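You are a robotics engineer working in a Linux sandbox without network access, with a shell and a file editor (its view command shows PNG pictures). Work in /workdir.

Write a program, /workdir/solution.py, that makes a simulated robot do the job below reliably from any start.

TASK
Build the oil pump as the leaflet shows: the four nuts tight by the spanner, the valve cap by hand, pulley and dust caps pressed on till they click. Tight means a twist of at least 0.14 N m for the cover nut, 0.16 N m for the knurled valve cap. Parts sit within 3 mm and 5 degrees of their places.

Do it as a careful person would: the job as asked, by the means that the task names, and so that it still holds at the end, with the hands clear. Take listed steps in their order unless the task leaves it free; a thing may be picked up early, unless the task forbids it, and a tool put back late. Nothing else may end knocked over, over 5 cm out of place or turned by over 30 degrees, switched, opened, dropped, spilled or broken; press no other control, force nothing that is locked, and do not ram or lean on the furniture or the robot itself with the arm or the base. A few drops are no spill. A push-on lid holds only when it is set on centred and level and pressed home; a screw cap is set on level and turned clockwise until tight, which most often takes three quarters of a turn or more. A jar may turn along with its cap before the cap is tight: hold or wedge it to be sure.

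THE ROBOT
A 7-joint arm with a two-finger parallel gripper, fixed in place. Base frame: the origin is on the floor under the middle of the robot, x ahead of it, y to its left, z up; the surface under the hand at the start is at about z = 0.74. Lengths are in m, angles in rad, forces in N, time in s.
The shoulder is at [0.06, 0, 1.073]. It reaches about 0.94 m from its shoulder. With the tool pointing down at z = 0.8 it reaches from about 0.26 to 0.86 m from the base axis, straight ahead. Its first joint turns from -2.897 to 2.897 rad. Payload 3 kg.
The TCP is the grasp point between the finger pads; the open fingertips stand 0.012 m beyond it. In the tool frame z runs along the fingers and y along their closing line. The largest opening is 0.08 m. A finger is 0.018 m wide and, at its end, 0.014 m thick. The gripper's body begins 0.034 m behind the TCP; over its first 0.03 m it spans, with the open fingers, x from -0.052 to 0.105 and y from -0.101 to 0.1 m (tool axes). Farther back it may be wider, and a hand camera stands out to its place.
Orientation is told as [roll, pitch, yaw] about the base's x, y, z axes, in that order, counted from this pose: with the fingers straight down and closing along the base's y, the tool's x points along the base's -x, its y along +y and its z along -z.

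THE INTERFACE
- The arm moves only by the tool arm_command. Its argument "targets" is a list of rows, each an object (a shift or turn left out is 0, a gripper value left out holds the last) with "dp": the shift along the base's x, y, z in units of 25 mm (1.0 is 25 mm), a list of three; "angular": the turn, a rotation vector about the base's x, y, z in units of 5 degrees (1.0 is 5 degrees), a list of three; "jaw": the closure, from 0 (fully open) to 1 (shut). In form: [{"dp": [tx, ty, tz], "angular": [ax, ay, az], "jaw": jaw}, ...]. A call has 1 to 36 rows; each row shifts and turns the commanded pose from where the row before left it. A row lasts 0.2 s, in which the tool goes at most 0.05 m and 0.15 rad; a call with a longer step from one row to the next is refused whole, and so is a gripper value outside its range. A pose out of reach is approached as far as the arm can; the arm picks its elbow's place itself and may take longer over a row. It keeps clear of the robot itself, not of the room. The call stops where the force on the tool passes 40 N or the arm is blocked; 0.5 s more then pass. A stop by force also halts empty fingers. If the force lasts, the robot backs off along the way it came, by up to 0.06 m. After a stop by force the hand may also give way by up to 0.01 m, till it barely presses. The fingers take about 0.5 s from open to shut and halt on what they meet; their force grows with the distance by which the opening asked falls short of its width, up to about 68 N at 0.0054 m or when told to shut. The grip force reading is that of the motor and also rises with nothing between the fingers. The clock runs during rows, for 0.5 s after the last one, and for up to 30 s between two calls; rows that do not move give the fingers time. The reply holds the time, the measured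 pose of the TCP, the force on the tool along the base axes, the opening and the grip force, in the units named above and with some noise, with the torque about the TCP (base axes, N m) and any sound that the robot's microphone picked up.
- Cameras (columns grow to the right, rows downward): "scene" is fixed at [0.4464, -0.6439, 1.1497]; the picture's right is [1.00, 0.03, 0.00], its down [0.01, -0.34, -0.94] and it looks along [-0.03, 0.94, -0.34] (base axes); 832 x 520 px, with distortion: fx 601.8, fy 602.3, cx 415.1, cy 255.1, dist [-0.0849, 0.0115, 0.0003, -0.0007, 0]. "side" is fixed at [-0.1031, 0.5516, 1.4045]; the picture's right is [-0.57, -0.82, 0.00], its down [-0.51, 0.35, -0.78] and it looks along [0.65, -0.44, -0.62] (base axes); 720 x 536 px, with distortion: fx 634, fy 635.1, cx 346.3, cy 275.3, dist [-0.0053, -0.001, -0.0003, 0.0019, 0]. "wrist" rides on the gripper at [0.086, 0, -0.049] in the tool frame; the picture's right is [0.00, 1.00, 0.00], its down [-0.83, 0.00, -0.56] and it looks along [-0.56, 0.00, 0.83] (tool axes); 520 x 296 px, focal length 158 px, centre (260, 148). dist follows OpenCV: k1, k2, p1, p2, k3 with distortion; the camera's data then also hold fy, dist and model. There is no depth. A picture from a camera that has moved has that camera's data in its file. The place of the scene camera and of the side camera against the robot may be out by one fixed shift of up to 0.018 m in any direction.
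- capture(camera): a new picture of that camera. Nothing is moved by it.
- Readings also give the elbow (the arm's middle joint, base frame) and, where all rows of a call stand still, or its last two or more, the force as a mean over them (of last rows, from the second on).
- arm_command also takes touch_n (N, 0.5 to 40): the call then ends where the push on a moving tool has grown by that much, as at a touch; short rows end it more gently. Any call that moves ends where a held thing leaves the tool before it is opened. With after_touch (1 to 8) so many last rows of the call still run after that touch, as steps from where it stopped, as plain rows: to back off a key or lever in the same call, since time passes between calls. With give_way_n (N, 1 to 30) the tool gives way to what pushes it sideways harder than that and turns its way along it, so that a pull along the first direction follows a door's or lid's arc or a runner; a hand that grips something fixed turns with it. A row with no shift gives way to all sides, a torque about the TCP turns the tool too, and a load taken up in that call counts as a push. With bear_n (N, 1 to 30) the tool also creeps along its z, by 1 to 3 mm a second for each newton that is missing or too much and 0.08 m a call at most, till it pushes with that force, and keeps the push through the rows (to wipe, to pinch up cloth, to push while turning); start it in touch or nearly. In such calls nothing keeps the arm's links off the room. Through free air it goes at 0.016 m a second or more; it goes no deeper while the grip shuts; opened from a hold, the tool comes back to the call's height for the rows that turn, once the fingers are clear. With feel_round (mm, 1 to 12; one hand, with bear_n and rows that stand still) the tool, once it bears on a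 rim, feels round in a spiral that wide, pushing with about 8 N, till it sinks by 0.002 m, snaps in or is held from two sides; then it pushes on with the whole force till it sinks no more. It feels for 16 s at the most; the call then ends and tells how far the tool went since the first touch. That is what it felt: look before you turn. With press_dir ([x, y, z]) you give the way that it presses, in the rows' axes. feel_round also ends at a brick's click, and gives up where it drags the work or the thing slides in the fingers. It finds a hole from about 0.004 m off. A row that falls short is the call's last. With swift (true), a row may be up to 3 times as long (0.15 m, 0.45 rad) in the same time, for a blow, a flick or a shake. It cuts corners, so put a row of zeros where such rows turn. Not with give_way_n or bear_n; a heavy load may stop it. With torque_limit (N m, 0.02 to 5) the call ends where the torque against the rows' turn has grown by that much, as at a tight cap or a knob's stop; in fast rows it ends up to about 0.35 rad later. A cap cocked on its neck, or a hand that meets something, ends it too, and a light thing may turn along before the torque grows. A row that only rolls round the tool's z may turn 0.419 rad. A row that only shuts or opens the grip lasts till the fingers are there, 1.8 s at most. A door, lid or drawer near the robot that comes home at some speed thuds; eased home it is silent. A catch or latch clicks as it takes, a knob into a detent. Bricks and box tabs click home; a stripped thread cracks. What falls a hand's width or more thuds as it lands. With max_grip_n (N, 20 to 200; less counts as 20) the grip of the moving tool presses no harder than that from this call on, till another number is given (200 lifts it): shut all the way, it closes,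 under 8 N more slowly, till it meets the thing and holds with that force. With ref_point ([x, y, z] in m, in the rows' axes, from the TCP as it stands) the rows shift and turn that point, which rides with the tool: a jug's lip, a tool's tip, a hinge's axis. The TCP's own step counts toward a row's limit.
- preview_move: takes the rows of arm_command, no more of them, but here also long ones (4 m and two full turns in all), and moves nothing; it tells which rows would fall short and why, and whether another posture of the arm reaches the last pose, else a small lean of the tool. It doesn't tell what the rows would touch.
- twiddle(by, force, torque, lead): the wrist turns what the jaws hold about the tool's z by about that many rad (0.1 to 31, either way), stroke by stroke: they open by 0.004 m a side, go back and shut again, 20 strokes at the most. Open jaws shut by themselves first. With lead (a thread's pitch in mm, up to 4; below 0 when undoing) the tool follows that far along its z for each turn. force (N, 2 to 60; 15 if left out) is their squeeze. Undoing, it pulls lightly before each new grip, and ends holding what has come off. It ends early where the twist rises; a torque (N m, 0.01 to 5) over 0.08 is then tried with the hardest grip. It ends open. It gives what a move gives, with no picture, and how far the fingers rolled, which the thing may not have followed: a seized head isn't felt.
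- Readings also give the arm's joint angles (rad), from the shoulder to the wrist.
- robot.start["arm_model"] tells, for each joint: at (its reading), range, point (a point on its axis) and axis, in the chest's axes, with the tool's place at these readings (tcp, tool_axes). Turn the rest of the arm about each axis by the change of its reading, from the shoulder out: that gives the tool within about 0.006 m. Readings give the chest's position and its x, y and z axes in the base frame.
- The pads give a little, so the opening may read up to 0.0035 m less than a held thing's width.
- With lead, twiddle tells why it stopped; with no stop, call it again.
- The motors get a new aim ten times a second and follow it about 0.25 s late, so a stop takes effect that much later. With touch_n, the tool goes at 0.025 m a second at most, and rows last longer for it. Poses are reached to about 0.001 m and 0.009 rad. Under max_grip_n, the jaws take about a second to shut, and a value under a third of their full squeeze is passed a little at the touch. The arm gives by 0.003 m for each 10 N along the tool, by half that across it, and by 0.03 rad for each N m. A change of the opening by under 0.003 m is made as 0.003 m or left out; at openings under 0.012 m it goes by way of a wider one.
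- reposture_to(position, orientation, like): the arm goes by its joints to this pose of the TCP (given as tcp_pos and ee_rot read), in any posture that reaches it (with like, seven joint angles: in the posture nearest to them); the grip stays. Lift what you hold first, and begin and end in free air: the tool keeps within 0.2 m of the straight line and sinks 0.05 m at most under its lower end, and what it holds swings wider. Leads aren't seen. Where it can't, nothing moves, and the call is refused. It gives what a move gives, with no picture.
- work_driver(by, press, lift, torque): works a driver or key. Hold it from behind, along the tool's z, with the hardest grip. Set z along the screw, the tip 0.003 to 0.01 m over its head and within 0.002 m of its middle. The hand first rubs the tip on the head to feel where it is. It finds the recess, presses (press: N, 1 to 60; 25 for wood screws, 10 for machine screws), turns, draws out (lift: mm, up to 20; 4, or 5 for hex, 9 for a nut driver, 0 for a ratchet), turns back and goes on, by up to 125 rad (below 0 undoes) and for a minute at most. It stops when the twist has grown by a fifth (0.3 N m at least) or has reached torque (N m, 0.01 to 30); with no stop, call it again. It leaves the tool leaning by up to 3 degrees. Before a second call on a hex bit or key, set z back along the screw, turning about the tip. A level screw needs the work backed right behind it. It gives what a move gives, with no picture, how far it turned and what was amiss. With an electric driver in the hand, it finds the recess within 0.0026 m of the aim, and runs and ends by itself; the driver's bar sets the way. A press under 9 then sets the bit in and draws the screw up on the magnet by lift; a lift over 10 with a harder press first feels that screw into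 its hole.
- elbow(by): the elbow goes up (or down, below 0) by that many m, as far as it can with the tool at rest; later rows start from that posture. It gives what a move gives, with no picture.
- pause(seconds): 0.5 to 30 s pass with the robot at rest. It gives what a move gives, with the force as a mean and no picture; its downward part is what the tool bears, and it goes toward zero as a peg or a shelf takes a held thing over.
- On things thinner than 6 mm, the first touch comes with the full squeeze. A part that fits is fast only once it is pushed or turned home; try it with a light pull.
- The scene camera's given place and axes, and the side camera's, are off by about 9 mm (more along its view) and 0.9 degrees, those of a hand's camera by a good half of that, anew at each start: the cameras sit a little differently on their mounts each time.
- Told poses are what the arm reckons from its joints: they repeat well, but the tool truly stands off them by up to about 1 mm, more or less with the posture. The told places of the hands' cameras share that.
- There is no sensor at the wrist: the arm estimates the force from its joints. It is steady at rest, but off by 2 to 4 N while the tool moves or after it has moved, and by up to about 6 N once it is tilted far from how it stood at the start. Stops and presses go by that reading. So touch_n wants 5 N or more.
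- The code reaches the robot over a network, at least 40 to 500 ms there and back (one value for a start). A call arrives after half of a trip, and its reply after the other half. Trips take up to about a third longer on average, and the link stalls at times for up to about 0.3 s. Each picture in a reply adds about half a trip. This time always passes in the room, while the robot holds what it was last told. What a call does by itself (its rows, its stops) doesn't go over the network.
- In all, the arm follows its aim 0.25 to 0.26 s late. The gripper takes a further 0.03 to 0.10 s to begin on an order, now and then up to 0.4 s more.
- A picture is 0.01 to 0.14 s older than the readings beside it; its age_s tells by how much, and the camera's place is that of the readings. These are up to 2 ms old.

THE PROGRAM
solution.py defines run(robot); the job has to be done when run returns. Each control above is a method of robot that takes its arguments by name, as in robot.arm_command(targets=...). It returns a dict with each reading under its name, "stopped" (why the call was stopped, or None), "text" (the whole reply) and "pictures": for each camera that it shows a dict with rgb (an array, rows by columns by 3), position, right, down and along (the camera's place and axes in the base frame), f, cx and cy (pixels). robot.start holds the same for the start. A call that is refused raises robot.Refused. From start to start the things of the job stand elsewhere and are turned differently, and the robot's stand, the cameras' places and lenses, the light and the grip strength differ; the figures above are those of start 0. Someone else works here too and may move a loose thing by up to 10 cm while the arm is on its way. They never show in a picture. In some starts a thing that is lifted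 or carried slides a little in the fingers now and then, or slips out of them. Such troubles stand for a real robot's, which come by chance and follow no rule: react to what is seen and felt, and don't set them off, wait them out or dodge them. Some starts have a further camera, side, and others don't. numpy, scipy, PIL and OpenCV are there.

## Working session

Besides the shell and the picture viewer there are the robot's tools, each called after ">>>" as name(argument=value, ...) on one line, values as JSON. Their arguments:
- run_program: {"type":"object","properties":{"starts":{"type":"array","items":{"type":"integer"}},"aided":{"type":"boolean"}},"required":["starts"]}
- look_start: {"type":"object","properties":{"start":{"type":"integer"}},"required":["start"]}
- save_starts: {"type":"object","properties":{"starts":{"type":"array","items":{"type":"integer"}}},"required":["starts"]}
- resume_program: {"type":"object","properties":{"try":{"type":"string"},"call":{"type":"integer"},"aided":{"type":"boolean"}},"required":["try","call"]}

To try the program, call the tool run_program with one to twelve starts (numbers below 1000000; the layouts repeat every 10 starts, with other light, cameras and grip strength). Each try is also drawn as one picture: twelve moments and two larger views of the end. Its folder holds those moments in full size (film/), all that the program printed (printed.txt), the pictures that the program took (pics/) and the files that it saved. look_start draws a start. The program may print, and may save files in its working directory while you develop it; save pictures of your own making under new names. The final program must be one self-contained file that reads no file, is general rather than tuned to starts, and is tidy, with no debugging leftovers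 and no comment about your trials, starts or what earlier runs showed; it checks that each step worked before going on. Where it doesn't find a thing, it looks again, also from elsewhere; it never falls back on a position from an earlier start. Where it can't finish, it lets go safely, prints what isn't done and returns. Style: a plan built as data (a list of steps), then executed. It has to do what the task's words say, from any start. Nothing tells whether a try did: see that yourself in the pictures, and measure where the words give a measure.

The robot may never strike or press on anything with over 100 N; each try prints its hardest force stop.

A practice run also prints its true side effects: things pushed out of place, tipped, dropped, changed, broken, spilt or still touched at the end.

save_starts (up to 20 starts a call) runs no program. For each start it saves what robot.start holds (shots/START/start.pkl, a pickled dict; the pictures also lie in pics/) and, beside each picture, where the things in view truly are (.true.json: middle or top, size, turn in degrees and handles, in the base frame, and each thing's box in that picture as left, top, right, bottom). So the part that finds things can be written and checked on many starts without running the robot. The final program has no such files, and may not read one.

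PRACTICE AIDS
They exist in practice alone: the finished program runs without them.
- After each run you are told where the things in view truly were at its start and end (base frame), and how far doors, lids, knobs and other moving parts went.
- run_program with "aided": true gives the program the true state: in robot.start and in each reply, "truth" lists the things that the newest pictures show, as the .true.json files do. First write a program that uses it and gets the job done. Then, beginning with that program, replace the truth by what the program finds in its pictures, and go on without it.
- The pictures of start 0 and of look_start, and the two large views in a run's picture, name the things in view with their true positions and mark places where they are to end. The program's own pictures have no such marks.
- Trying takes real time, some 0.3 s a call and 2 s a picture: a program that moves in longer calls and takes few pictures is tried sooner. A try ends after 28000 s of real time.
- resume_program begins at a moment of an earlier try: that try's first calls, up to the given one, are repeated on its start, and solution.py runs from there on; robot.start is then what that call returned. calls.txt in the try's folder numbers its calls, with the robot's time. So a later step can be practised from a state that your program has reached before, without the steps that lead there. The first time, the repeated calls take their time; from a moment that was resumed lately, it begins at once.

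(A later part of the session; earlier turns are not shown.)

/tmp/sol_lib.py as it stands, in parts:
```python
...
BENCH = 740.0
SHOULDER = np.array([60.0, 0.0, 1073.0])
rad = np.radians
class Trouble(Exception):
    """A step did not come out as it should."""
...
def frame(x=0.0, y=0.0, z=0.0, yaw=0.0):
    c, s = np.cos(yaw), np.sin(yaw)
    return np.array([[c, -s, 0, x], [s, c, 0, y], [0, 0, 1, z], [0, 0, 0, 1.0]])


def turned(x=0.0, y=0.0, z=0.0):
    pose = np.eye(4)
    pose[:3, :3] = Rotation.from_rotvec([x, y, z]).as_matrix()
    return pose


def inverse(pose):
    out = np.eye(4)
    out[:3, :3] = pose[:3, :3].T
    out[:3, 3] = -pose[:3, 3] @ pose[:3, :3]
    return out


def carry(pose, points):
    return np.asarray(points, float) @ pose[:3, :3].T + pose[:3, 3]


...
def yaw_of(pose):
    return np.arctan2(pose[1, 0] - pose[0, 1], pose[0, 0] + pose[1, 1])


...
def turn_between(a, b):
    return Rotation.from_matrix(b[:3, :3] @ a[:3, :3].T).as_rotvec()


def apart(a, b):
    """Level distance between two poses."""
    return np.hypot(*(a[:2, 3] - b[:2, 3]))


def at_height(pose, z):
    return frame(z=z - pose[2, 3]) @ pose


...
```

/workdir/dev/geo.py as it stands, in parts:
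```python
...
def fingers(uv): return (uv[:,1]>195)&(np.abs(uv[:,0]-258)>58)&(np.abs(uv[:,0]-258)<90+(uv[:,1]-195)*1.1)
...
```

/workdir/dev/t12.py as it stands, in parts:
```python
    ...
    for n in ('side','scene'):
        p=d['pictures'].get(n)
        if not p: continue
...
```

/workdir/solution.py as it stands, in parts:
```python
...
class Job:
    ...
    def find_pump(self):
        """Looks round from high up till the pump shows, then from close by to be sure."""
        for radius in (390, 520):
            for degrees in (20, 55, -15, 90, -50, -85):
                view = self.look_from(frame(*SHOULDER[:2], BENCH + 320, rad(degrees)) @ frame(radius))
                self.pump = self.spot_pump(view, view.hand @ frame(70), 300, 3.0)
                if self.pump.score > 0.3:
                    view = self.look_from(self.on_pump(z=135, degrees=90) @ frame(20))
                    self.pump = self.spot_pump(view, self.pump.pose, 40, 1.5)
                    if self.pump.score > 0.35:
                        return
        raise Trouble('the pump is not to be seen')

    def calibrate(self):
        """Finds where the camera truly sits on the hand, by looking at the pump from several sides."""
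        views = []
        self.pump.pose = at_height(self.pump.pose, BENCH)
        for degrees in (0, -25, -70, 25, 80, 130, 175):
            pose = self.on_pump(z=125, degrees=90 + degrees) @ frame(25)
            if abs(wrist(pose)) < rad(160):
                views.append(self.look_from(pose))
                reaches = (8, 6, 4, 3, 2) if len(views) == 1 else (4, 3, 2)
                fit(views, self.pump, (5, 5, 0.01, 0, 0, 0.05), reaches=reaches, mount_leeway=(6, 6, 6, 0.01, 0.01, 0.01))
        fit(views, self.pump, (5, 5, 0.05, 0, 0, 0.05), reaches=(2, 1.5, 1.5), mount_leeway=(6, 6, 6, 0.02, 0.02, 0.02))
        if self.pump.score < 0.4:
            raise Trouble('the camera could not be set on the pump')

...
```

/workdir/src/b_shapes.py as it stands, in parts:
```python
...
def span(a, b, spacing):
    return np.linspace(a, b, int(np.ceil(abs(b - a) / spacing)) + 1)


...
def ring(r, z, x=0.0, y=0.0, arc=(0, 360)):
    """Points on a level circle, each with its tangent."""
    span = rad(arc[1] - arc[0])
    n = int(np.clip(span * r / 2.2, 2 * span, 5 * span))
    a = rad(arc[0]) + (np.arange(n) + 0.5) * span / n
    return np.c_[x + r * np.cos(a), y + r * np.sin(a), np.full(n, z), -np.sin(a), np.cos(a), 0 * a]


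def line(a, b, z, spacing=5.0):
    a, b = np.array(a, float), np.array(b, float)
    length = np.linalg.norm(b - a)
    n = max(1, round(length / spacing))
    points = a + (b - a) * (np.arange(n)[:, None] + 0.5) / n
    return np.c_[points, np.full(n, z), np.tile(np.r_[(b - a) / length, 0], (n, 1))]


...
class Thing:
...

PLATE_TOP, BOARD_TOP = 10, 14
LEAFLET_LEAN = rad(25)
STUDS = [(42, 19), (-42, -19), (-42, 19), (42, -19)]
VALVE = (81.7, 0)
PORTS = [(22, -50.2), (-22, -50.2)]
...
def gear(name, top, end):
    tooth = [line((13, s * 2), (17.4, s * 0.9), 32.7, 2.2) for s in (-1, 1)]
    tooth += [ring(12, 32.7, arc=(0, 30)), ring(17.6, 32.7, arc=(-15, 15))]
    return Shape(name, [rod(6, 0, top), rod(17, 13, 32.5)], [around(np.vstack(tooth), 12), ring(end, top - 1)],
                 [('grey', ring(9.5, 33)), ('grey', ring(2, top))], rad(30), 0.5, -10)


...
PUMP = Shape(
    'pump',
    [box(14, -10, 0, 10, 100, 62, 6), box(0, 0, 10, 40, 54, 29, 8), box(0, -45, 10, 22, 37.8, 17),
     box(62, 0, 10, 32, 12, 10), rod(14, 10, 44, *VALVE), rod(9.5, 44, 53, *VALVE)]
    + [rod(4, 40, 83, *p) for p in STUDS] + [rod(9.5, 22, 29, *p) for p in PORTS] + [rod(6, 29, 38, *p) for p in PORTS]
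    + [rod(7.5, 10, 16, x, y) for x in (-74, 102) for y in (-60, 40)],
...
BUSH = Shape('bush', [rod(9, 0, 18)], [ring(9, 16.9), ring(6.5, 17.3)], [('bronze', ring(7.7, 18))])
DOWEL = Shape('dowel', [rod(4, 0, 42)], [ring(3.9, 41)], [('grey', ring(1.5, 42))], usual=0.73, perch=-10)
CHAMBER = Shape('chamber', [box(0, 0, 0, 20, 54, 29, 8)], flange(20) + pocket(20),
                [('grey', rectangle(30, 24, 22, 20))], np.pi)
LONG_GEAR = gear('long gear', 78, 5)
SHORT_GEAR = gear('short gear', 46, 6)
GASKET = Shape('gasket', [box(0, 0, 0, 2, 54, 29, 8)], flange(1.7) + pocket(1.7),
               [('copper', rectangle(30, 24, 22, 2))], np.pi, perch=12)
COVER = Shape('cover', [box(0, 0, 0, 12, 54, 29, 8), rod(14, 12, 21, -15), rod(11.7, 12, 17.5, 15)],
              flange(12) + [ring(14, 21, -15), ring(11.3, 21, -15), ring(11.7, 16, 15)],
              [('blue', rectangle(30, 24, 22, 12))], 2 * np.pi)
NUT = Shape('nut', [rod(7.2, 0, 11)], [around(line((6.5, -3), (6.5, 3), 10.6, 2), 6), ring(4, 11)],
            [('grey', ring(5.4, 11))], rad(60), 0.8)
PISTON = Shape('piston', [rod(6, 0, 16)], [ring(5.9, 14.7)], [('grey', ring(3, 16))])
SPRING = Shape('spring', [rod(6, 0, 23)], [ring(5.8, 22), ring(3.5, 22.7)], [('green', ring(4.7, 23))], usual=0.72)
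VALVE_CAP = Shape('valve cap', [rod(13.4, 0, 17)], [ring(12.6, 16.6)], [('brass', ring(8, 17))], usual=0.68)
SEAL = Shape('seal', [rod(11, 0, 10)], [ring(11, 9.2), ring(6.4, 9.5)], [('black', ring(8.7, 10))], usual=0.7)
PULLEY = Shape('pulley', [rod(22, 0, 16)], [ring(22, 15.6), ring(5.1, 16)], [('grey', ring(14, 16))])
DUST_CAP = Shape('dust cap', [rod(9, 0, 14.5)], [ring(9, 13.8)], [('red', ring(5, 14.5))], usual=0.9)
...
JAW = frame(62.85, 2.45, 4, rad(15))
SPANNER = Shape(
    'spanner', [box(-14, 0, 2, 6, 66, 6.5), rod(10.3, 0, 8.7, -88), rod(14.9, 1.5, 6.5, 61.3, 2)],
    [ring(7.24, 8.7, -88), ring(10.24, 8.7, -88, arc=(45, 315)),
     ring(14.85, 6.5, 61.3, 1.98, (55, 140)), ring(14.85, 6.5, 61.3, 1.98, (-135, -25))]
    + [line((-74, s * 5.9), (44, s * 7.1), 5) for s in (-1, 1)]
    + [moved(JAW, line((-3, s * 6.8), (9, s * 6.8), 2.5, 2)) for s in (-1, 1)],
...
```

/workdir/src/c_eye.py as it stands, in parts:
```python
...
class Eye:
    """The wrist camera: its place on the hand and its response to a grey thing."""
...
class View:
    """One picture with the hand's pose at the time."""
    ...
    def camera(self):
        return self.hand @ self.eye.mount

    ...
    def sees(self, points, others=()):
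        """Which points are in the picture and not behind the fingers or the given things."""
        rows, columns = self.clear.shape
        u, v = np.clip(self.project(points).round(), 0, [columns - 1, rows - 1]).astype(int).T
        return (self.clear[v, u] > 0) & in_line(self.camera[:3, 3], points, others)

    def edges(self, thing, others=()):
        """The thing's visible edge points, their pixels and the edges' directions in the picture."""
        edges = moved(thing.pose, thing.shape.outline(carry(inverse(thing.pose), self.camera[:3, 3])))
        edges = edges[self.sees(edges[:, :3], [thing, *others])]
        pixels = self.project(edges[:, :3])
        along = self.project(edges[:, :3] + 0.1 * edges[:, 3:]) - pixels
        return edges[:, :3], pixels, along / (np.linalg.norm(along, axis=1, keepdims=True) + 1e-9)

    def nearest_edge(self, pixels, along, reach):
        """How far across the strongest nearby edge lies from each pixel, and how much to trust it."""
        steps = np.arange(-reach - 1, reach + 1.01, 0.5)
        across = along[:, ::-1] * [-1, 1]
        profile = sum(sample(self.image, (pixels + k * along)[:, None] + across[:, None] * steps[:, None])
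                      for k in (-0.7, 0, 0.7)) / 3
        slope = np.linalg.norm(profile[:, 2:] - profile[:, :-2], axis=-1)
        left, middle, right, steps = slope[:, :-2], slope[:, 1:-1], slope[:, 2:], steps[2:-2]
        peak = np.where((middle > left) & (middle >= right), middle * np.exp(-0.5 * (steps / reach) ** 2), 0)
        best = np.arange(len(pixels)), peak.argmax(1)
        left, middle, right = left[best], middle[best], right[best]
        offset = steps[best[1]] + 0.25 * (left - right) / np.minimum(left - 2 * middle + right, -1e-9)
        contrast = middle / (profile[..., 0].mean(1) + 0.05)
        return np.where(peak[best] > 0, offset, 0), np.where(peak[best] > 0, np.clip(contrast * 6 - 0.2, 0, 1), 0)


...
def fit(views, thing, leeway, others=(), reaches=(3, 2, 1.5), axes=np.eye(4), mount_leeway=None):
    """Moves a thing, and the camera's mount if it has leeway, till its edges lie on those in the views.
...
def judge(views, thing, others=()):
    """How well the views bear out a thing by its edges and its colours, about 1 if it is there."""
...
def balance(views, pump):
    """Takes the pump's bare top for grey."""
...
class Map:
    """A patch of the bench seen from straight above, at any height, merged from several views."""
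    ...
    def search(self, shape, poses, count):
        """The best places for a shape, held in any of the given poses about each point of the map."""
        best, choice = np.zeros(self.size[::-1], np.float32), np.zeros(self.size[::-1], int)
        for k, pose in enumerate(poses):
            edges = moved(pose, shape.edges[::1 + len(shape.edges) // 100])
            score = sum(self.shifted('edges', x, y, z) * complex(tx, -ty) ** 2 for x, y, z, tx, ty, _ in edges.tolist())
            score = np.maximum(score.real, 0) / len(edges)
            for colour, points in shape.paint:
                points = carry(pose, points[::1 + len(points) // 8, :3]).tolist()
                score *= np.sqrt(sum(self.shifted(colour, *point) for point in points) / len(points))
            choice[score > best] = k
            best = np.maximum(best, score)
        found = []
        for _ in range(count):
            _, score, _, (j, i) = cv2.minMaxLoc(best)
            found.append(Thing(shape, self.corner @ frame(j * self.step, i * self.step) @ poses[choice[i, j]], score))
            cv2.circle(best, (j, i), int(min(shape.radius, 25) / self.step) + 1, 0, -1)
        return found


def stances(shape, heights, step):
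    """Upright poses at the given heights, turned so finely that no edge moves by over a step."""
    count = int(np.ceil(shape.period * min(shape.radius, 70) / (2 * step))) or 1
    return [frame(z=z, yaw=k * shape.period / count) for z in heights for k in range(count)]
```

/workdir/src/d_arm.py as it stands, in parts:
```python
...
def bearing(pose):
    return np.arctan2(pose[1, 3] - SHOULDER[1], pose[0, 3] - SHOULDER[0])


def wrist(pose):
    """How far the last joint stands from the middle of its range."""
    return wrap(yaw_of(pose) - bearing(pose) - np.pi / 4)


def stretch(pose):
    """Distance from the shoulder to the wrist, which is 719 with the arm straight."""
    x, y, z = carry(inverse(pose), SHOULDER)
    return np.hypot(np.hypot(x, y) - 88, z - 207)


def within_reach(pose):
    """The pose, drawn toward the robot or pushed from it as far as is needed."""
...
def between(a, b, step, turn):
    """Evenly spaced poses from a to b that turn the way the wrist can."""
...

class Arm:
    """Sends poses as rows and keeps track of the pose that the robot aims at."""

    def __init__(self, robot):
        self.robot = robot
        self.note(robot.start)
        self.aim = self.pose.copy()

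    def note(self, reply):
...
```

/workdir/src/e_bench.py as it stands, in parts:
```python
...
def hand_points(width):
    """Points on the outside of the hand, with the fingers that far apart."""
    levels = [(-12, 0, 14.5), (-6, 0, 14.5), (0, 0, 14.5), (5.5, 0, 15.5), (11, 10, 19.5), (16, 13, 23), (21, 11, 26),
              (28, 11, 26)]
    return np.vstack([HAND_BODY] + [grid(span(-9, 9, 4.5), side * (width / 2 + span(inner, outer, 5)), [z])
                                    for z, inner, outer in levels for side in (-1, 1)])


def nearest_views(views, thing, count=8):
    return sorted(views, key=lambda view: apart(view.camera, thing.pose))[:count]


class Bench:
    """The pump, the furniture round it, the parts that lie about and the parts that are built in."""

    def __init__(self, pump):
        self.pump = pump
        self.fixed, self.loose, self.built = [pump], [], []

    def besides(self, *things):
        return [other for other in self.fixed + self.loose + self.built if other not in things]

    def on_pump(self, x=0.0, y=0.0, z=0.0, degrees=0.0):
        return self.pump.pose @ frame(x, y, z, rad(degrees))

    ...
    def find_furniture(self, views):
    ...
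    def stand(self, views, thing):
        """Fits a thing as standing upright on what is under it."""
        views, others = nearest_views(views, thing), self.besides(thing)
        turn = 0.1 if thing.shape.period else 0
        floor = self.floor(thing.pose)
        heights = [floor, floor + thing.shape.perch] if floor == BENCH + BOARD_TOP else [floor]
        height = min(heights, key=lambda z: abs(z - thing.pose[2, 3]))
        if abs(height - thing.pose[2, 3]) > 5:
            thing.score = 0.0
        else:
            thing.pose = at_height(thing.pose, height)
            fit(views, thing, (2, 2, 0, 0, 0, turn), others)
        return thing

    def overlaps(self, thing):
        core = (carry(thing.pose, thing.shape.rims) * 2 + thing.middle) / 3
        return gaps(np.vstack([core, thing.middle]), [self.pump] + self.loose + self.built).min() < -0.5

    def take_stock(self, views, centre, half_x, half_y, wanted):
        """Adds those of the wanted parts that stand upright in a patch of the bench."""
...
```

```bash
cd /workdir && python3 - <<'E'
p='/workdir/src/b_shapes.py'; s=open(p).read()
s=s.replace("rad(30), 0.5, -10)","rad(30), 0.42, -10)").replace("rad(60), 0.8)","rad(60), 0.72)").replace("[('grey', ring(3, 16))])","[('grey', ring(3, 16))], usual=0.74)")
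open(p,'w').write(s)

p='/workdir/src/d_arm.py'; s=open(p).read()
a=s.index('class Arm:')
s=s[:a]+'''def strain(pose):
    """How awkward a pose is for the arm: 0 if it is easy, infinite if it is out of reach."""
    if abs(wrist(pose)) > rad(158) or stretch(pose) > 712 or np.hypot(*pose[:2, 3]) < 270:
        return np.inf
    return 2 * (wrist(pose) / rad(160)) ** 6 + max(stretch(pose) - 690, 0) / 8


class Arm:
    """Sends poses as rows and keeps track of the pose that the robot aims at."""

    def __init__(self, robot):
        self.robot, self.sounds = robot, []
        self.note(robot.start)
        self.aim = self.pose.copy()

    def note(self, reply):
        self.reply = reply
        self.pose = frame(*np.multiply(reply['tcp_pos'], 1000))
        self.pose[:3, :3] = Rotation.from_euler('xyz', reply['ee_rot']).as_matrix()
        self.width = reply['gripper_width'] * 1000
        self.force = np.array(reply.get('mean force', reply['contact_force']))
        self.torque = np.array(reply['torque'])
        self.stopped = reply.get('stopped') or next((key for key in reply if key.startswith('out of reach')), '')
        if reply.get('heard'):
            self.sounds.append(str(reply['heard']))

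    @property
    def height(self):
        return self.pose[2, 3]

    def go(self, *goals, width=None, step=45.0, turn=0.14, rest=0, loaded=False, **options):
        """Sets the fingers, goes through the goals and tells whether it got there without a stop."""
        path = [self.aim] * (1 if width is None else 2)
        for goal in goals:
            path += between(path[-1], goal, step, turn)
        path += [path[-1]] * rest
        rows = [{'dp': ((b[:3, 3] - a[:3, 3]) / 25).tolist(), 'angular': (turn_between(a, b) / rad(5)).tolist()}
                for a, b in zip(path, path[1:])]
        if width is not None:
            rows[0]['jaw'] = float(1 - min(width, 80) / 80)
        for first in range(0, len(rows), 36):
            self.note(self.robot.arm_command(targets=rows[first:first + 36], **options))
            if self.stopped:
                break
        self.aim = path[-1].copy()
        if self.stopped or 'bear_n' in options:
            self.aim = self.pose.copy()
        elif not loaded:
            self.trust_reading()
        return not self.stopped

    def trust_reading(self):
        """The robot's own aim creeps under load, so ours is drawn toward the pose that it reads."""
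        shift, turn = self.pose[:3, 3] - self.aim[:3, 3], turn_between(self.aim, self.pose)
        place = self.aim[:3, 3] + shift * max(0.3, 1 - 0.7 / (np.linalg.norm(shift) + 1e-9))
        self.aim = turned(*turn * max(0.3, 1 - 0.007 / (np.linalg.norm(turn) + 1e-9))) @ self.aim
        self.aim[:3, 3] = place

    def settle(self, goal, tolerance=0.3):
        """Gets rid of the last error in free air; each small hop frees the joints from their friction."""
        self.go(goal, step=15, rest=1)
        for _ in range(3):
            if apart(self.pose, goal) < tolerance and np.linalg.norm(turn_between(self.pose, goal)) < 0.007:
                return
            self.trust_reading()
            self.go(frame(z=6) @ goal, goal, rest=1)

    def rise(self, by, **options):
        return self.go(frame(z=by) @ self.aim, step=20, **options)

    def bear(self, force, rest=8, **options):
        self.go(rest=rest, bear_n=force, press_dir=[0, 0, -1], **options)
        self.aim[2, 3] -= 0.3 * max(self.force[2], 0)

    def travel(self, goal, height, **options):
        """Goes up to a height, across and down to the goal, with a short rest at each corner."""
        if abs(self.reply['joint angles'][2]) > 0.4:
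            self.straighten()
        height = max(height, self.aim[2, 3], goal[2, 3])
        corners = [at_height(pose, height) for pose in (self.aim, goal) if pose[2, 3] < height - 1]
        return self.go(*[corner for corner in corners for _ in range(2)], goal, rest=1, **options)

    def straighten(self):
        """Brings the elbow back over the arm, high up, so that the wrist has its whole range."""
        self.go(at_height(self.aim, max(self.aim[2, 3], BENCH + 220)))
        try:
            self.note(self.robot.reposture_to(
                position=(self.aim[:3, 3] / 1000).tolist(),
                orientation=Rotation.from_matrix(self.aim[:3, :3]).as_euler('xyz').tolist(),
                like=[bearing(self.aim), 0.0, 0.0, 2.2, 0.0, 0.7, -wrist(self.aim) - np.pi / 4]))
        except self.robot.Refused:
            pass


'''
open(p,'w').write(s)

p='/workdir/src/c_eye.py'; s=open(p).read()
s=s.replace('''    def nearest_edge(self''','''    def shows(self, thing, others):
        """Whether a thing is near enough and open enough to be judged."""
        near = np.linalg.norm(thing.middle - self.camera[:3, 3]) < 230
        return near and self.sees(carry(thing.pose, thing.shape.edges[:, :3]), others).mean() > 0.6

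    def nearest_edge(self''')
open(p,'w').write(s)

p='/workdir/src/e_bench.py'; s=open(p).read()
s=s.replace('''    def overlaps(self''','''    def review(self, views):
        """Strikes off the loose things that the views no longer show in their places, and returns them."""
        gone = []
        for thing in self.loose:
            others = self.besides(thing)
            showing = [view for view in views if view.shows(thing, others)]
            if showing and judge(showing, thing, others) < 0.6:
                if refit(showing, thing, others).score < 0.45:
                    gone.append(thing)
        self.loose = [thing for thing in self.loose if thing not in gone]
        return gone

    def overlaps(self''')
s=s.replace('''        views, others = nearest_views(views, thing), self.besides(thing)
        turn = 0.1 if thing.shape.period else 0
''','')
s=s.replace("fit(views, thing, (2, 2, 0, 0, 0, turn), others)","refit(nearest_views(views, thing), thing, self.besides(thing))")
s=s.replace('''class Bench:''','''def refit(views, thing, others, up=0.0):
    """Fits a thing that may have shifted or turned a little on what it rests on."""
    return fit(views, thing, (2, 2, up, 0, 0, 0.1 if thing.shape.period else 0), others)


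class Bench:''')
s=s.replace("        return found\n","")
open(p,'w').write(s)
E
cat > src/f_grips.py <<'E'
# ---------------------------------------------------------------- how things are held

ANY_TURN = range(0, 360, 15)
TILTS = (0, 12, -12, 22, -22, 30, -30)


@dataclass(frozen=True)
class Grip:
    low: float                  # how far over the thing's foot the fingertips end
    width: float
    force: float = 60.0
    turns: range = ANY_TURN     # the turns of the hand against the thing that give a sound hold, in degrees
    spare: float = 6.0          # how much wider the fingers open

    @property
    def opening(self):
        return self.width + self.spare

    def grasp(self, degrees, tilt=0.0):
        """The hand's pose in the thing's frame, tilted about the closing line."""
        tilt = rad(tilt)
        return frame(z=self.low + 12 * np.cos(tilt) + 9 * abs(np.sin(tilt)), yaw=rad(degrees)) @ turned(y=tilt)


ACROSS = range(0, 360, 180)
GRIPS = {
    BUSH: Grip(10, 18), DOWEL: Grip(27, 8), LONG_GEAR: Grip(60, 12), SHORT_GEAR: Grip(35, 12),
    CHAMBER: Grip(4, 58, 200, ACROSS, 10), GASKET: Grip(-3, 58, 20, ACROSS, 10), COVER: Grip(2, 58, 200, ACROSS, 10),
    NUT: Grip(2.4, 13, 40, range(30, 390, 60), 7), PISTON: Grip(9, 12, 40), SPRING: Grip(15, 12, 20),
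    VALVE_CAP: Grip(3, 26.8, 200), SEAL: Grip(4, 22, 30), PULLEY: Grip(2.5, 44, 200, spare=8),
    DUST_CAP: Grip(2.5, 18, 30), SPANNER: Grip(-2, 13.6, 200, range(1), 10)}


@dataclass(frozen=True)
class Step:
    name: str
    action: callable
    shape: Shape = None
    place: tuple = (0, 0)
    seat: float = 0.0           # the height of the part's foot when it is home,
    entry: float = 0.0          # where it first meets the pump,
    release: float = 0.0        # and where the fingers let it go
    period: int = 15            # the turn in degrees after which it fits again
    twist: int = 0              # how far it is turned before the fingers first open


E
cat > src/g_hand.py <<'E'
# ---------------------------------------------------------------- looking, taking and letting go

class Worker:
    """Finds things and handles them."""

    def __init__(self, robot, parts):
        self.robot, self.arm, self.eye = robot, Arm(robot), Eye()
        self.parts = parts
        self.bench = None
        self.held, self.hold = None, None

    def look(self):
        picture = self.robot.capture(camera='wrist')['pictures']['wrist']
        return View(self.eye, picture, self.arm.pose, self.arm.width)

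    def outline(self, width):
        """Points on the hand and on what it holds."""
        return np.vstack([hand_points(width)] + ([carry(self.hold, self.held.shape.rims)] if self.held else []))

    def free_height(self, poses, width):
        """The least height, from that of the highest pose up, at which all the poses are well clear."""
        height, points = max(pose[2, 3] for pose in poses), self.outline(width)
        while self.bench and height < BENCH + 350 and self.bench.room(
                [at_height(pose, height - 10) for pose in poses], points).min() < 8:
            height += 8
        return height

    def move(self, goal, width=None):
        """Goes to a pose over whatever is in the way."""
        if width is not None:
            self.arm.go(at_height(self.arm.aim, self.free_height([self.arm.aim], self.arm.width)))
        path = [self.arm.aim] + between(self.arm.aim, goal, 12, 0.1)
        if not self.arm.travel(goal, self.free_height(path, width or self.arm.width), width=width):
            raise Trouble(f'the arm was stopped on its way: {self.arm.stopped}')

    def look_from(self, pose):
        pose = within_reach(pose)
        self.move(at_height(pose, self.free_height([pose], self.arm.width)))
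        return self.look()

    def look_at(self, pose, height, back=55.0, degrees=0.0):
        """A view of a place from a height over it, with the camera on the robot's side."""
        return self.look_from(frame(*pose[:2, 3], pose[2, 3] + height, bearing(pose) + rad(degrees)) @ frame(back))

    def spot_pump(self, view, centre, half, step):
        pump = Map([view], centre, half, half, step).search(PUMP, stances(PUMP, [BENCH], step), 1)[0]
        return fit([view], pump, (10, 10, 10, 0, 0, 0.1))

    def find_pump(self):
        """Looks round from high up till the pump shows, then from close by to be sure."""
        for radius in (390, 520):
            for degrees in (20, 55, -15, 90, -50, -85):
                view = self.look_from(frame(*SHOULDER[:2], BENCH + 320, rad(degrees)) @ frame(radius))
                pump = self.spot_pump(view, view.hand @ frame(70), 300, 3.0)
                if pump.score > 0.4:
                    view = self.look_from(at_height(pump.pose, BENCH + 135) @ frame(0, 20, 0, np.pi / 2))
                    pump = self.spot_pump(view, pump.pose, 40, 1.5)
                    if pump.score > 0.47:
                        return Thing(PUMP, at_height(pump.pose, BENCH))
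        raise Trouble('the pump is not to be seen')

    def calibrate(self, pump):
        """Finds where the camera sits on the hand, by looking at the pump from several sides."""
        views = []
        for degrees in (90, 65, 20, 115, 170, 220, 265):
            pose = pump.pose @ frame(0, 0, 125, rad(degrees)) @ frame(25)
            if abs(wrist(pose)) < rad(160):
                views.append(self.look_from(pose))
                fit(views, pump, (5, 5, 0, 0, 0, 0.05), reaches=(8, 6, 4, 3, 2) if len(views) == 1 else (4, 3, 2),
                    mount_leeway=(6, 6, 6, 0.01, 0.01, 0.01))
        balance(views, pump)
        return views

    def survey(self, centre, half_x, half_y):
        """Views that cover a patch of the bench."""
        columns = span(70 - half_x, half_x - 70, 140)
        return [self.look_from(at_height(centre, BENCH + 125) @ frame(x, y, 0, np.pi / 2))
                for k, y in enumerate(span(half_y - 40, 100 - half_y, 100)) for x in columns[::(-1) ** k]]

    def look_round(self, step):
        """Finds the pump, the furniture and the parts."""
        self.bench = None
        pump = self.find_pump()
        close = self.calibrate(pump)
        views = self.survey(pump.pose @ frame(*AREA[:2]), *AREA[2:])
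        fit(close + nearest_views(views, pump, 4), pump, (5, 5, 0, 0, 0, 0.05), reaches=(4, 3, 2, 1.5, 1.5),
            mount_leeway=(6, 6, 6, 0.02, 0.02, 0.02))
        if pump.score < 0.6:
            raise Trouble('the camera could not be set on the pump')
        self.bench = Bench(pump)
        self.bench.find_furniture(views)
        self.bench.take_stock(close + views, self.bench.on_pump(*AREA[:2]), *AREA[2:], self.missing())

    def missing(self):
        """The parts whose places are not known."""
        parts = list(self.parts)
        for thing in self.bench.loose + self.bench.built + [self.held] * bool(self.held):
            parts.remove(thing.shape)
        return parts

    def search(self, pose, half_x=130, half_y=130):
        """Looks for the missing parts round a place."""
        centre = frame(*pose[:2, 3], BENCH, yaw_of(self.bench.pump.pose))
        views = self.survey(centre, half_x, half_y)
        self.bench.review(views)
        self.bench.take_stock(views, centre, half_x, half_y, self.missing())

    def review(self, views):
        """Goes after whatever has left its place, and tells whether all was as it had been."""
        gone = self.bench.review(views)
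        for thing in gone:
            print(f'the {thing.shape.name} has left its place')
            self.search(thing.pose)
        return not gone

    def find(self, shape):
        """A loose thing of that kind and a fresh view of it."""
        for _ in range(4):
            if not any(thing.shape is shape for thing in self.bench.loose):
                self.search(self.bench.on_pump(*AREA[:2]), *AREA[2:])
            things = [thing for thing in self.bench.loose if thing.shape is shape]
            if not things:
                break
            thing = max(things, key=lambda thing: -apart(thing.pose, self.bench.pump.pose))
            view = self.look_at(thing.pose, max(thing.shape.height + 25, 2 * thing.shape.radius - 30, 65))
            if self.review([view]):
                return refit([view], thing, self.bench.besides(thing)), view
        raise Trouble(f'no {shape.name} is to be seen')

    def effort(self, poses, points, *ignored):
        """For each pose of the hand, how tight and awkward it is."""
        room = self.bench.room(poses, points, *ignored)
        return np.where(room > 0.5, 6 / np.maximum(room, 0.5), np.inf) + [strain(pose) for pose in poses]

    def choose_grasp(self, thing, step, goal):
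        """The grasp that suits both ends best, and the thing's pose at the far end."""
        grip, best = GRIPS[thing.shape], (np.inf, None, None)
        points = hand_points(grip.opening)
        for tilt in TILTS:
            toll = (tilt / 17) ** 2
            if toll > best[0]:
                break
            picks = self.effort([thing.pose @ grip.grasp(a, tilt) for a in grip.turns], points, thing)
            places = self.effort([goal @ grip.grasp(b, tilt) for b in ANY_TURN], points, thing)
            places = np.max([np.roll(places, k) for k in range(step.twist // 15 + 1)], axis=0)
            for a, pick in zip(grip.turns, picks):
                for b, place in zip(ANY_TURN, places):
                    if (b - a) % step.period == 0 and toll + pick + place < best[0]:
                        best = toll + pick + place, grip.grasp(a, tilt), goal @ frame(yaw=rad(b - a))
        if best[1] is None:
            raise Trouble(f'there is no room to take the {thing.shape.name}')
        return best[1:]

    def take(self, thing, view, grasp):
        """Takes a thing up, after a last look from just above it."""
        grip = GRIPS[thing.shape]
        over = frame(z=max(thing.shape.height - grip.low, 0) + 4)
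        self.move(frame(z=14) @ over @ thing.pose @ grasp, grip.opening)
        last = self.look()
        if not self.review([last]):
            raise Trouble('things have been moved')
        refit([view, last], thing, self.bench.besides(thing))
        self.arm.settle(over @ thing.pose @ grasp, 0.6)
        if not self.arm.go(thing.pose @ grasp, step=4, touch_n=7, rest=1):
            raise Trouble(f'the fingers met something on their way to the {thing.shape.name}')
        hold = inverse(grasp)
        hold[[0, 2], 3] = (inverse(self.arm.pose) @ thing.pose)[[0, 2], 3]
        self.arm.go(width=0, max_grip_n=grip.force, rest=1, loaded=True)
        if not grip.width - 3.2 < self.arm.width < grip.width + 0.9:
            self.arm.go(width=grip.opening)
            raise Trouble(f'the fingers did not close well on the {thing.shape.name}')
        self.bench.loose.remove(thing)
        self.held, self.hold = thing, hold
        self.arm.rise(16, loaded=True)
        self.check_grip()

    def check_grip(self):
        if self.arm.width < GRIPS[self.held.shape].width - 3.5:
            raise Trouble(f'the {self.held.shape.name} has slipped out')

    def check_hold(self):
        """Looks at how the thing sits in the fingers."""
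        self.check_grip()
        view = self.look()
        seen = Thing(self.held.shape, view.hand @ self.hold)
        fit([view], seen, (1, 0, 2, 0, 0.05, 0), axes=view.hand)
        return seen

    def let_go(self):
        """Opens the fingers where they are and lifts them clear."""
        thing, self.held = self.held, None
        thing.pose = self.arm.pose @ self.hold
        self.arm.go(width=GRIPS[thing.shape].opening, rest=1)
        self.arm.rise(max(thing.shape.height - GRIPS[thing.shape].low, 0) + 8)
        return thing


E
cat > src/h_job.py <<'E'
# ---------------------------------------------------------------- building

NUT_PITCH, CAP_PITCH = 1.25, 1.5
NUT_RUN = 5.5 * 2 * np.pi           # run down so far, a nut is still loose
CAP_RUN = 3.0 * 2 * np.pi
NUT_TORQUE, CAP_TORQUE = 1.0, 0.5   # N m as the arm reads them, its own friction included
JAW_HEIGHT = 80.0


def jaw_path():
    """Poses of the open jaw against a nut: one tip leads along a flat, then the jaw swings on."""
    tip = [frame(x, y, 0, rad(degrees)) @ frame(-10.4, -6.75) for x, y, degrees in (
        (-12, 8.2, -18), (-2, 8.2, -18), (-2, 5.3, -18), (-2, 5.3, -12), (-2, 5.3, -6), (-2, 5.3, 0), (1, 5.5, 0))]
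    return tip + [frame(-5, -0.3), frame(-1)]


class Builder(Worker):
    """Carries out the steps of the plan."""

    def built_at(self, step, shape):
        place = self.bench.on_pump(*step.place)
        return next((thing for thing in self.bench.built if thing.shape is shape and apart(thing.pose, place) < 5), None)

    def goal_of(self, step):
        """Where a part is let go; the second gear is turned so that its teeth fall between the first's."""
        goal = self.bench.on_pump(*step.place, step.release)
        if step.shape is SHORT_GEAR:
            mate = next(thing for thing in self.bench.built if thing.shape is LONG_GEAR)
            goal = goal @ frame(yaw=rad(15) - yaw_of(inverse(goal) @ mate.pose))
        return goal

    def bring(self, step):
        """Fetches the step's part and holds it just over its place; returns the hand's pose for letting go."""
        thing, view = self.find(step.shape)
        grasp, goal = self.choose_grasp(thing, step, self.goal_of(step))
        self.take(thing, view, grasp)
        over = frame(z=step.entry - step.release + 4)
        self.move(frame(z=8) @ over @ goal @ inverse(self.hold))
        self.check_hold()
        self.arm.settle(over @ goal @ inverse(self.hold))
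        return goal @ inverse(self.hold)

    def lower(self, goal, slack=1.5, step=2.5):
        """Lowers the hand to a goal, feeling round for the hole wherever the part catches."""
        arm, depth = self.arm, goal[2, 3]
        for _ in range(5):
            if arm.go(goal, step=step, touch_n=6, loaded=True) or arm.height < depth + slack:
                return True
            caught = arm.height
            arm.bear(8, rest=3, feel_round=2)
            if arm.height < depth + slack or arm.height > caught - 1:
                break
            goal = at_height(arm.aim, depth)
        return arm.height < depth + slack

    def mesh(self, goal):
        """Turns a gear that sits on the other's teeth to and fro till it drops."""
        for degrees in (5, -10, 15, -20, 25, -30):
            self.arm.go(frame(z=1) @ self.arm.aim, frame(z=1) @ self.arm.aim @ frame(yaw=rad(degrees)), loaded=True)
            if self.arm.go(at_height(self.arm.aim, goal[2, 3]), step=2.5, touch_n=6, loaded=True):
                break
            if self.arm.height < goal[2, 3] + 1.5:
                break
        return self.arm.height < goal[2, 3] + 1.5

    def inspect(self, step, thing):
        """Makes sure by two looks that a part sits in its place."""
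        seat = self.bench.on_pump(*step.place, step.seat)
        top = at_height(seat, max(seat[2, 3] + thing.shape.height, BENCH + step.entry))
        views = [self.look_at(top, 40, 86), self.look_at(top, 40, 25)]
        thing.pose = frame(*seat[:3, 3], yaw_of(thing.pose))
        refit(views, thing, self.bench.besides(thing), up=2)
        if thing.score < 0.35 or np.linalg.norm(thing.pose[:3, 3] - seat[:3, 3]) > 2.5:
            raise Trouble(f'the {thing.shape.name} is not in its place')
        thing.pose[:3, 3] = seat[:3, 3]
        self.bench.built.append(thing)

    def set_in(self, step):
        goal = self.bring(step)
        if not self.lower(goal) and not (step.shape is SHORT_GEAR and self.mesh(goal)):
            raise Trouble(f'the {step.shape.name} does not go in')
        self.inspect(step, self.let_go())

    def press_on(self, step):
        goal = self.bring(step)
        self.arm.sounds.clear()
        self.lower(goal, slack=step.entry - step.release - 3, step=1.5)
        for force in (10, 15, 20, 25, 30):
            if not any('snap' in sound or 'click' in sound for sound in self.arm.sounds):
                self.arm.bear(force)
        if not self.arm.sounds:
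            raise Trouble(f'the {step.shape.name} did not click')
        self.inspect(step, self.let_go())

    def start_thread(self, step, pitch):
        """Sets a part on its thread and gives it a first short turn."""
        goal = self.bring(step)
        self.lower(frame(z=-2) @ goal, slack=3, step=1)
        if abs(self.arm.height - goal[2, 3]) > 1.2:
            raise Trouble(f'the {step.shape.name} does not take the thread')
        axis, angle = self.arm.pose @ self.hold, rad(step.twist)
        axis = frame(*axis[:3, 3], yaw_of(axis))
        self.arm.go(axis @ frame(z=-pitch * angle / (2 * np.pi), yaw=-angle) @ inverse(self.hold), loaded=True)
        return angle

    def window(self, axis, width):
        """The widest range of turns, from high to low, in which the open hand has room on an upright axis."""
        middle = bearing(axis) + np.pi / 4
        yaws = middle + rad(np.arange(156, -157, -3))
        free = self.bench.room([frame(*axis[:3, 3], yaw) for yaw in yaws], hand_points(width)) > 1.8
        ends = np.flatnonzero(np.diff(np.r_[0, free, 0])).reshape(-1, 2)
        if not len(ends):
            raise Trouble('the fingers have no room to turn')
        first, last = max(ends, key=lambda run: min(run[1] - run[0], 80) - abs(run.mean() - 52) / 100)
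        return yaws[first], yaws[last - 1]

    def wind(self, step, thing, height, angle, pitch, period, force, **options):
        """Turns a part clockwise stroke by stroke; returns what was left of the angle at a stop."""
        arm, opening = self.arm, GRIPS[thing.shape].opening
        axis = self.bench.on_pump(*step.place, height)
        high, low = self.window(frame(z=-pitch / 2) @ axis, opening)
        yaw = yaw_of(arm.pose)
        for stroke in range(60):
            start = high - (high - yaw) % period
            sweep = min(start - low, angle, np.pi)
            pose = frame(*axis[:3, 3], start)
            if stroke == 0:
                self.move(frame(z=20) @ pose)
                arm.settle(frame(z=10) @ pose, 0.5)
                arm.go(pose, step=4, touch_n=7)
            else:
                arm.go(pose, width=opening, turn=0.4)
            if arm.stopped:
                raise Trouble(f'the fingers met something at the {thing.shape.name}')
            arm.go(width=0, max_grip_n=force, loaded=True)
            arm.go(pose @ frame(z=-pitch * sweep / (2 * np.pi), yaw=-sweep), loaded=True, **options)
            yaw = yaw_of(arm.pose) if arm.stopped else start - sweep
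            angle -= (start - yaw + 0.1) % (2 * np.pi) - 0.1
            thing.pose = frame(*thing.pose[:3, 3], yaw + np.pi / 2)
            if arm.stopped or angle < 0.01:
                break
        stopped = arm.stopped
        arm.go(width=opening, rest=1)
        arm.rise(20)
        return angle if stopped else None

    def run_down(self, step):
        """Runs a nut down its stud by hand, short of the cover."""
        angle = NUT_RUN - self.start_thread(step, NUT_PITCH)
        nut = self.let_go()
        self.wind(step, nut, 94.0, angle, NUT_PITCH, rad(60), 20, turn=0.4)
        self.inspect(step, nut)

    def screw_cap(self, step):
        """Turns the valve cap by hand till it is tight."""
        angle = CAP_RUN - self.start_thread(step, CAP_PITCH)
        cap = self.let_go()
        left = self.wind(step, cap, 63.0, angle + np.pi, CAP_PITCH, 1e-6, 200, turn=0.12, torque_limit=CAP_TORQUE)
        if left is None or left > 1.5 * np.pi:
            raise Trouble('the valve cap did not come tight')
        self.inspect(step, cap)

    def take_spanner(self, step):
        spanner, view = self.find(SPANNER)
        self.spanner_rest = spanner
        self.take(spanner, view, GRIPS[SPANNER].grasp(0))

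    def with_jaw(self, jaw):
        """The hand's pose that puts the spanner's open jaw at a pose."""
        return jaw @ inverse(JAW) @ inverse(self.hold)

    def choose_corner(self, nut):
        """The corner of a nut from which the spanner can go on and turn farthest, and how far."""
        points, best = self.outline(self.arm.width), (0, None, 0)
        sweeps = rad(np.arange(0, 271, 6))
        for k in range(6):
            corner = frame(*nut.pose[:2, 3], BENCH + JAW_HEIGHT, yaw_of(nut.pose) + rad(30 + 60 * k))
            on = self.effort([self.with_jaw(corner @ pose) for pose in jaw_path()], points, nut)
            round_ = [self.effort([self.with_jaw(corner @ frame(yaw=-sweep) @ frame(back)) for sweep in sweeps], points, nut)
                      for back in (-1, -16)]
            free = np.cumprod(np.maximum(*round_) < 4).sum()
            if on.max() < 4 and free > best[0]:
                best = free, corner, sweeps[free - 1]
        if best[0] < 6:
            raise Trouble('the spanner has no room at the nut')
        return best[1:]

    def twist_on(self, nut):
        """The torque with which a nut holds against the clockwise turn."""
        lever = (self.arm.pose[:3, 3] - nut.pose[:3, 3]) / 1000
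        return self.arm.torque[2] + np.cross(lever, self.arm.force)[2]

    def tighten(self, step):
        arm, nut = self.arm, self.built_at(step, NUT)
        for _ in range(4):
            corner, room = self.choose_corner(nut)
            first, *path = [corner @ pose for pose in jaw_path()]
            self.move(frame(z=20) @ self.with_jaw(first))
            self.check_hold()
            arm.settle(self.with_jaw(first))
            for jaw in path:
                arm.go(self.with_jaw(jaw), step=1.5, turn=0.03, rest=2, loaded=True)
                if np.linalg.norm(arm.force) > 15:
                    arm.go(self.with_jaw(first), step=3, loaded=True)
                    raise Trouble('the spanner does not go on the nut')
            twists = [0.0]
            for sweep in np.arange(rad(6), room + 0.01, rad(6)):
                arm.go(self.with_jaw(corner @ frame(yaw=-sweep) @ frame(-1)), turn=0.05, rest=2, loaded=True)
                twists.append(self.twist_on(nut))
                if np.mean(twists[-2:]) > NUT_TORQUE:
                    break
            eased = corner @ frame(yaw=rad(5) - sweep)
            nut.pose = frame(*nut.pose[:3, 3], yaw_of(eased) - rad(30))
            arm.go(self.with_jaw(eased @ frame(-1)), turn=0.05, loaded=True)
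            arm.go(self.with_jaw(eased @ frame(-16)), step=3)
            arm.rise(20)
            if np.mean(twists[-2:]) > NUT_TORQUE:
                return
        raise Trouble('the nut does not come tight')

    def return_spanner(self, step):
        rest = self.held.pose
        self.move(frame(z=15) @ rest @ inverse(self.hold))
        self.check_hold()
        self.arm.go(frame(z=0.3) @ rest @ inverse(self.hold), step=2, touch_n=6)
        self.bench.loose.append(self.let_go())

    def recover(self):
        raise SystemExit

    def stand_clear(self):
        self.arm.go(within_reach(at_height(self.arm.aim, BENCH + 220)))


E
cat > src/i_plan.py <<'E'
# ---------------------------------------------------------------- the plan

PLAN = [
    Step('look round', Builder.look_round),
    *[Step('set in a bush', Builder.set_in, BUSH, (x, 0), 22, 40, 31) for x in (-15, 15)],
    *[Step('set in a dowel', Builder.set_in, DOWEL, (x, 0), 28, 40, 28) for x in (-42, 42)],
    Step('set on the chamber', Builder.set_in, CHAMBER, (0, 0), 40, 83, 40, period=180),
    Step('set in the long gear', Builder.set_in, LONG_GEAR, (-15, 0), 27, 62, 27),
    Step('set in the short gear', Builder.set_in, SHORT_GEAR, (15, 0), 27, 62, 27, period=30),
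    Step('lay on the gasket', Builder.set_in, GASKET, (0, 0), 60, 105, 62, period=180),
    Step('set on the cover', Builder.set_in, COVER, (0, 0), 62, 105, 62, period=360),
    *[Step('run down a nut', Builder.run_down, NUT, stud, 74.4, 83, 81.2, twist=45) for stud in STUDS],
    Step('take the spanner', Builder.take_spanner, SPANNER),
    *[Step('tighten a nut', Builder.tighten, place=stud) for stud in STUDS],
    Step('put the spanner back', Builder.return_spanner),
    Step('set in the piston', Builder.set_in, PISTON, VALVE, 20, 53, 45.5),
    Step('set in the spring', Builder.set_in, SPRING, VALVE, 36, 53, 40),
    Step('screw on the valve cap', Builder.screw_cap, VALVE_CAP, VALVE, 46, 59, 50.5, twist=45),
    Step('set in the shaft seal', Builder.set_in, SEAL, (-15, 0), 78, 105, 80),
    Step('press on the pulley', Builder.press_on, PULLEY, (-15, 0), 90, 105, 90),
    *[Step('press on a dust cap', Builder.press_on, DUST_CAP, port, 29, 38, 29) for port in PORTS],
]
TRIES = 5


def carry_out(builder, step):
    """Tries a step till it is done, and tells whether it is."""
    for _ in range(TRIES):
        try:
            step.action(builder, step)
            return True
        except (Trouble, builder.robot.Refused) as trouble:
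            print(f'{step.name}: {trouble}')
            builder.recover()
    return False


def run(robot):
    builder = Builder(robot, [step.shape for step in PLAN if step.shape])
    for number, step in enumerate(PLAN):
        if not carry_out(builder, step):
            print('not done:', ', '.join(step.name for step in PLAN[number:]))
            break
    else:
        print('the pump is built')
    builder.stand_clear()
E
python3 - <<'E'
p='/workdir/src/b_shapes.py'; s=open(p).read()
s=s.replace("PLATE_TOP, BOARD_TOP","AREA = (15, -10, 410, 220)      # middle and half size of the bench's part that is searched, in the pump frame\nPLATE_TOP, BOARD_TOP",1)
open(p,'w').write(s)
E
head -5 runs/031_start10/calls.txt | cut -c1-200
```

```text
1 1.6 s arm_command
2 1.7 s capture
3 4.0 s arm_command
4 4.1 s capture
5 5.5 s arm_command
```

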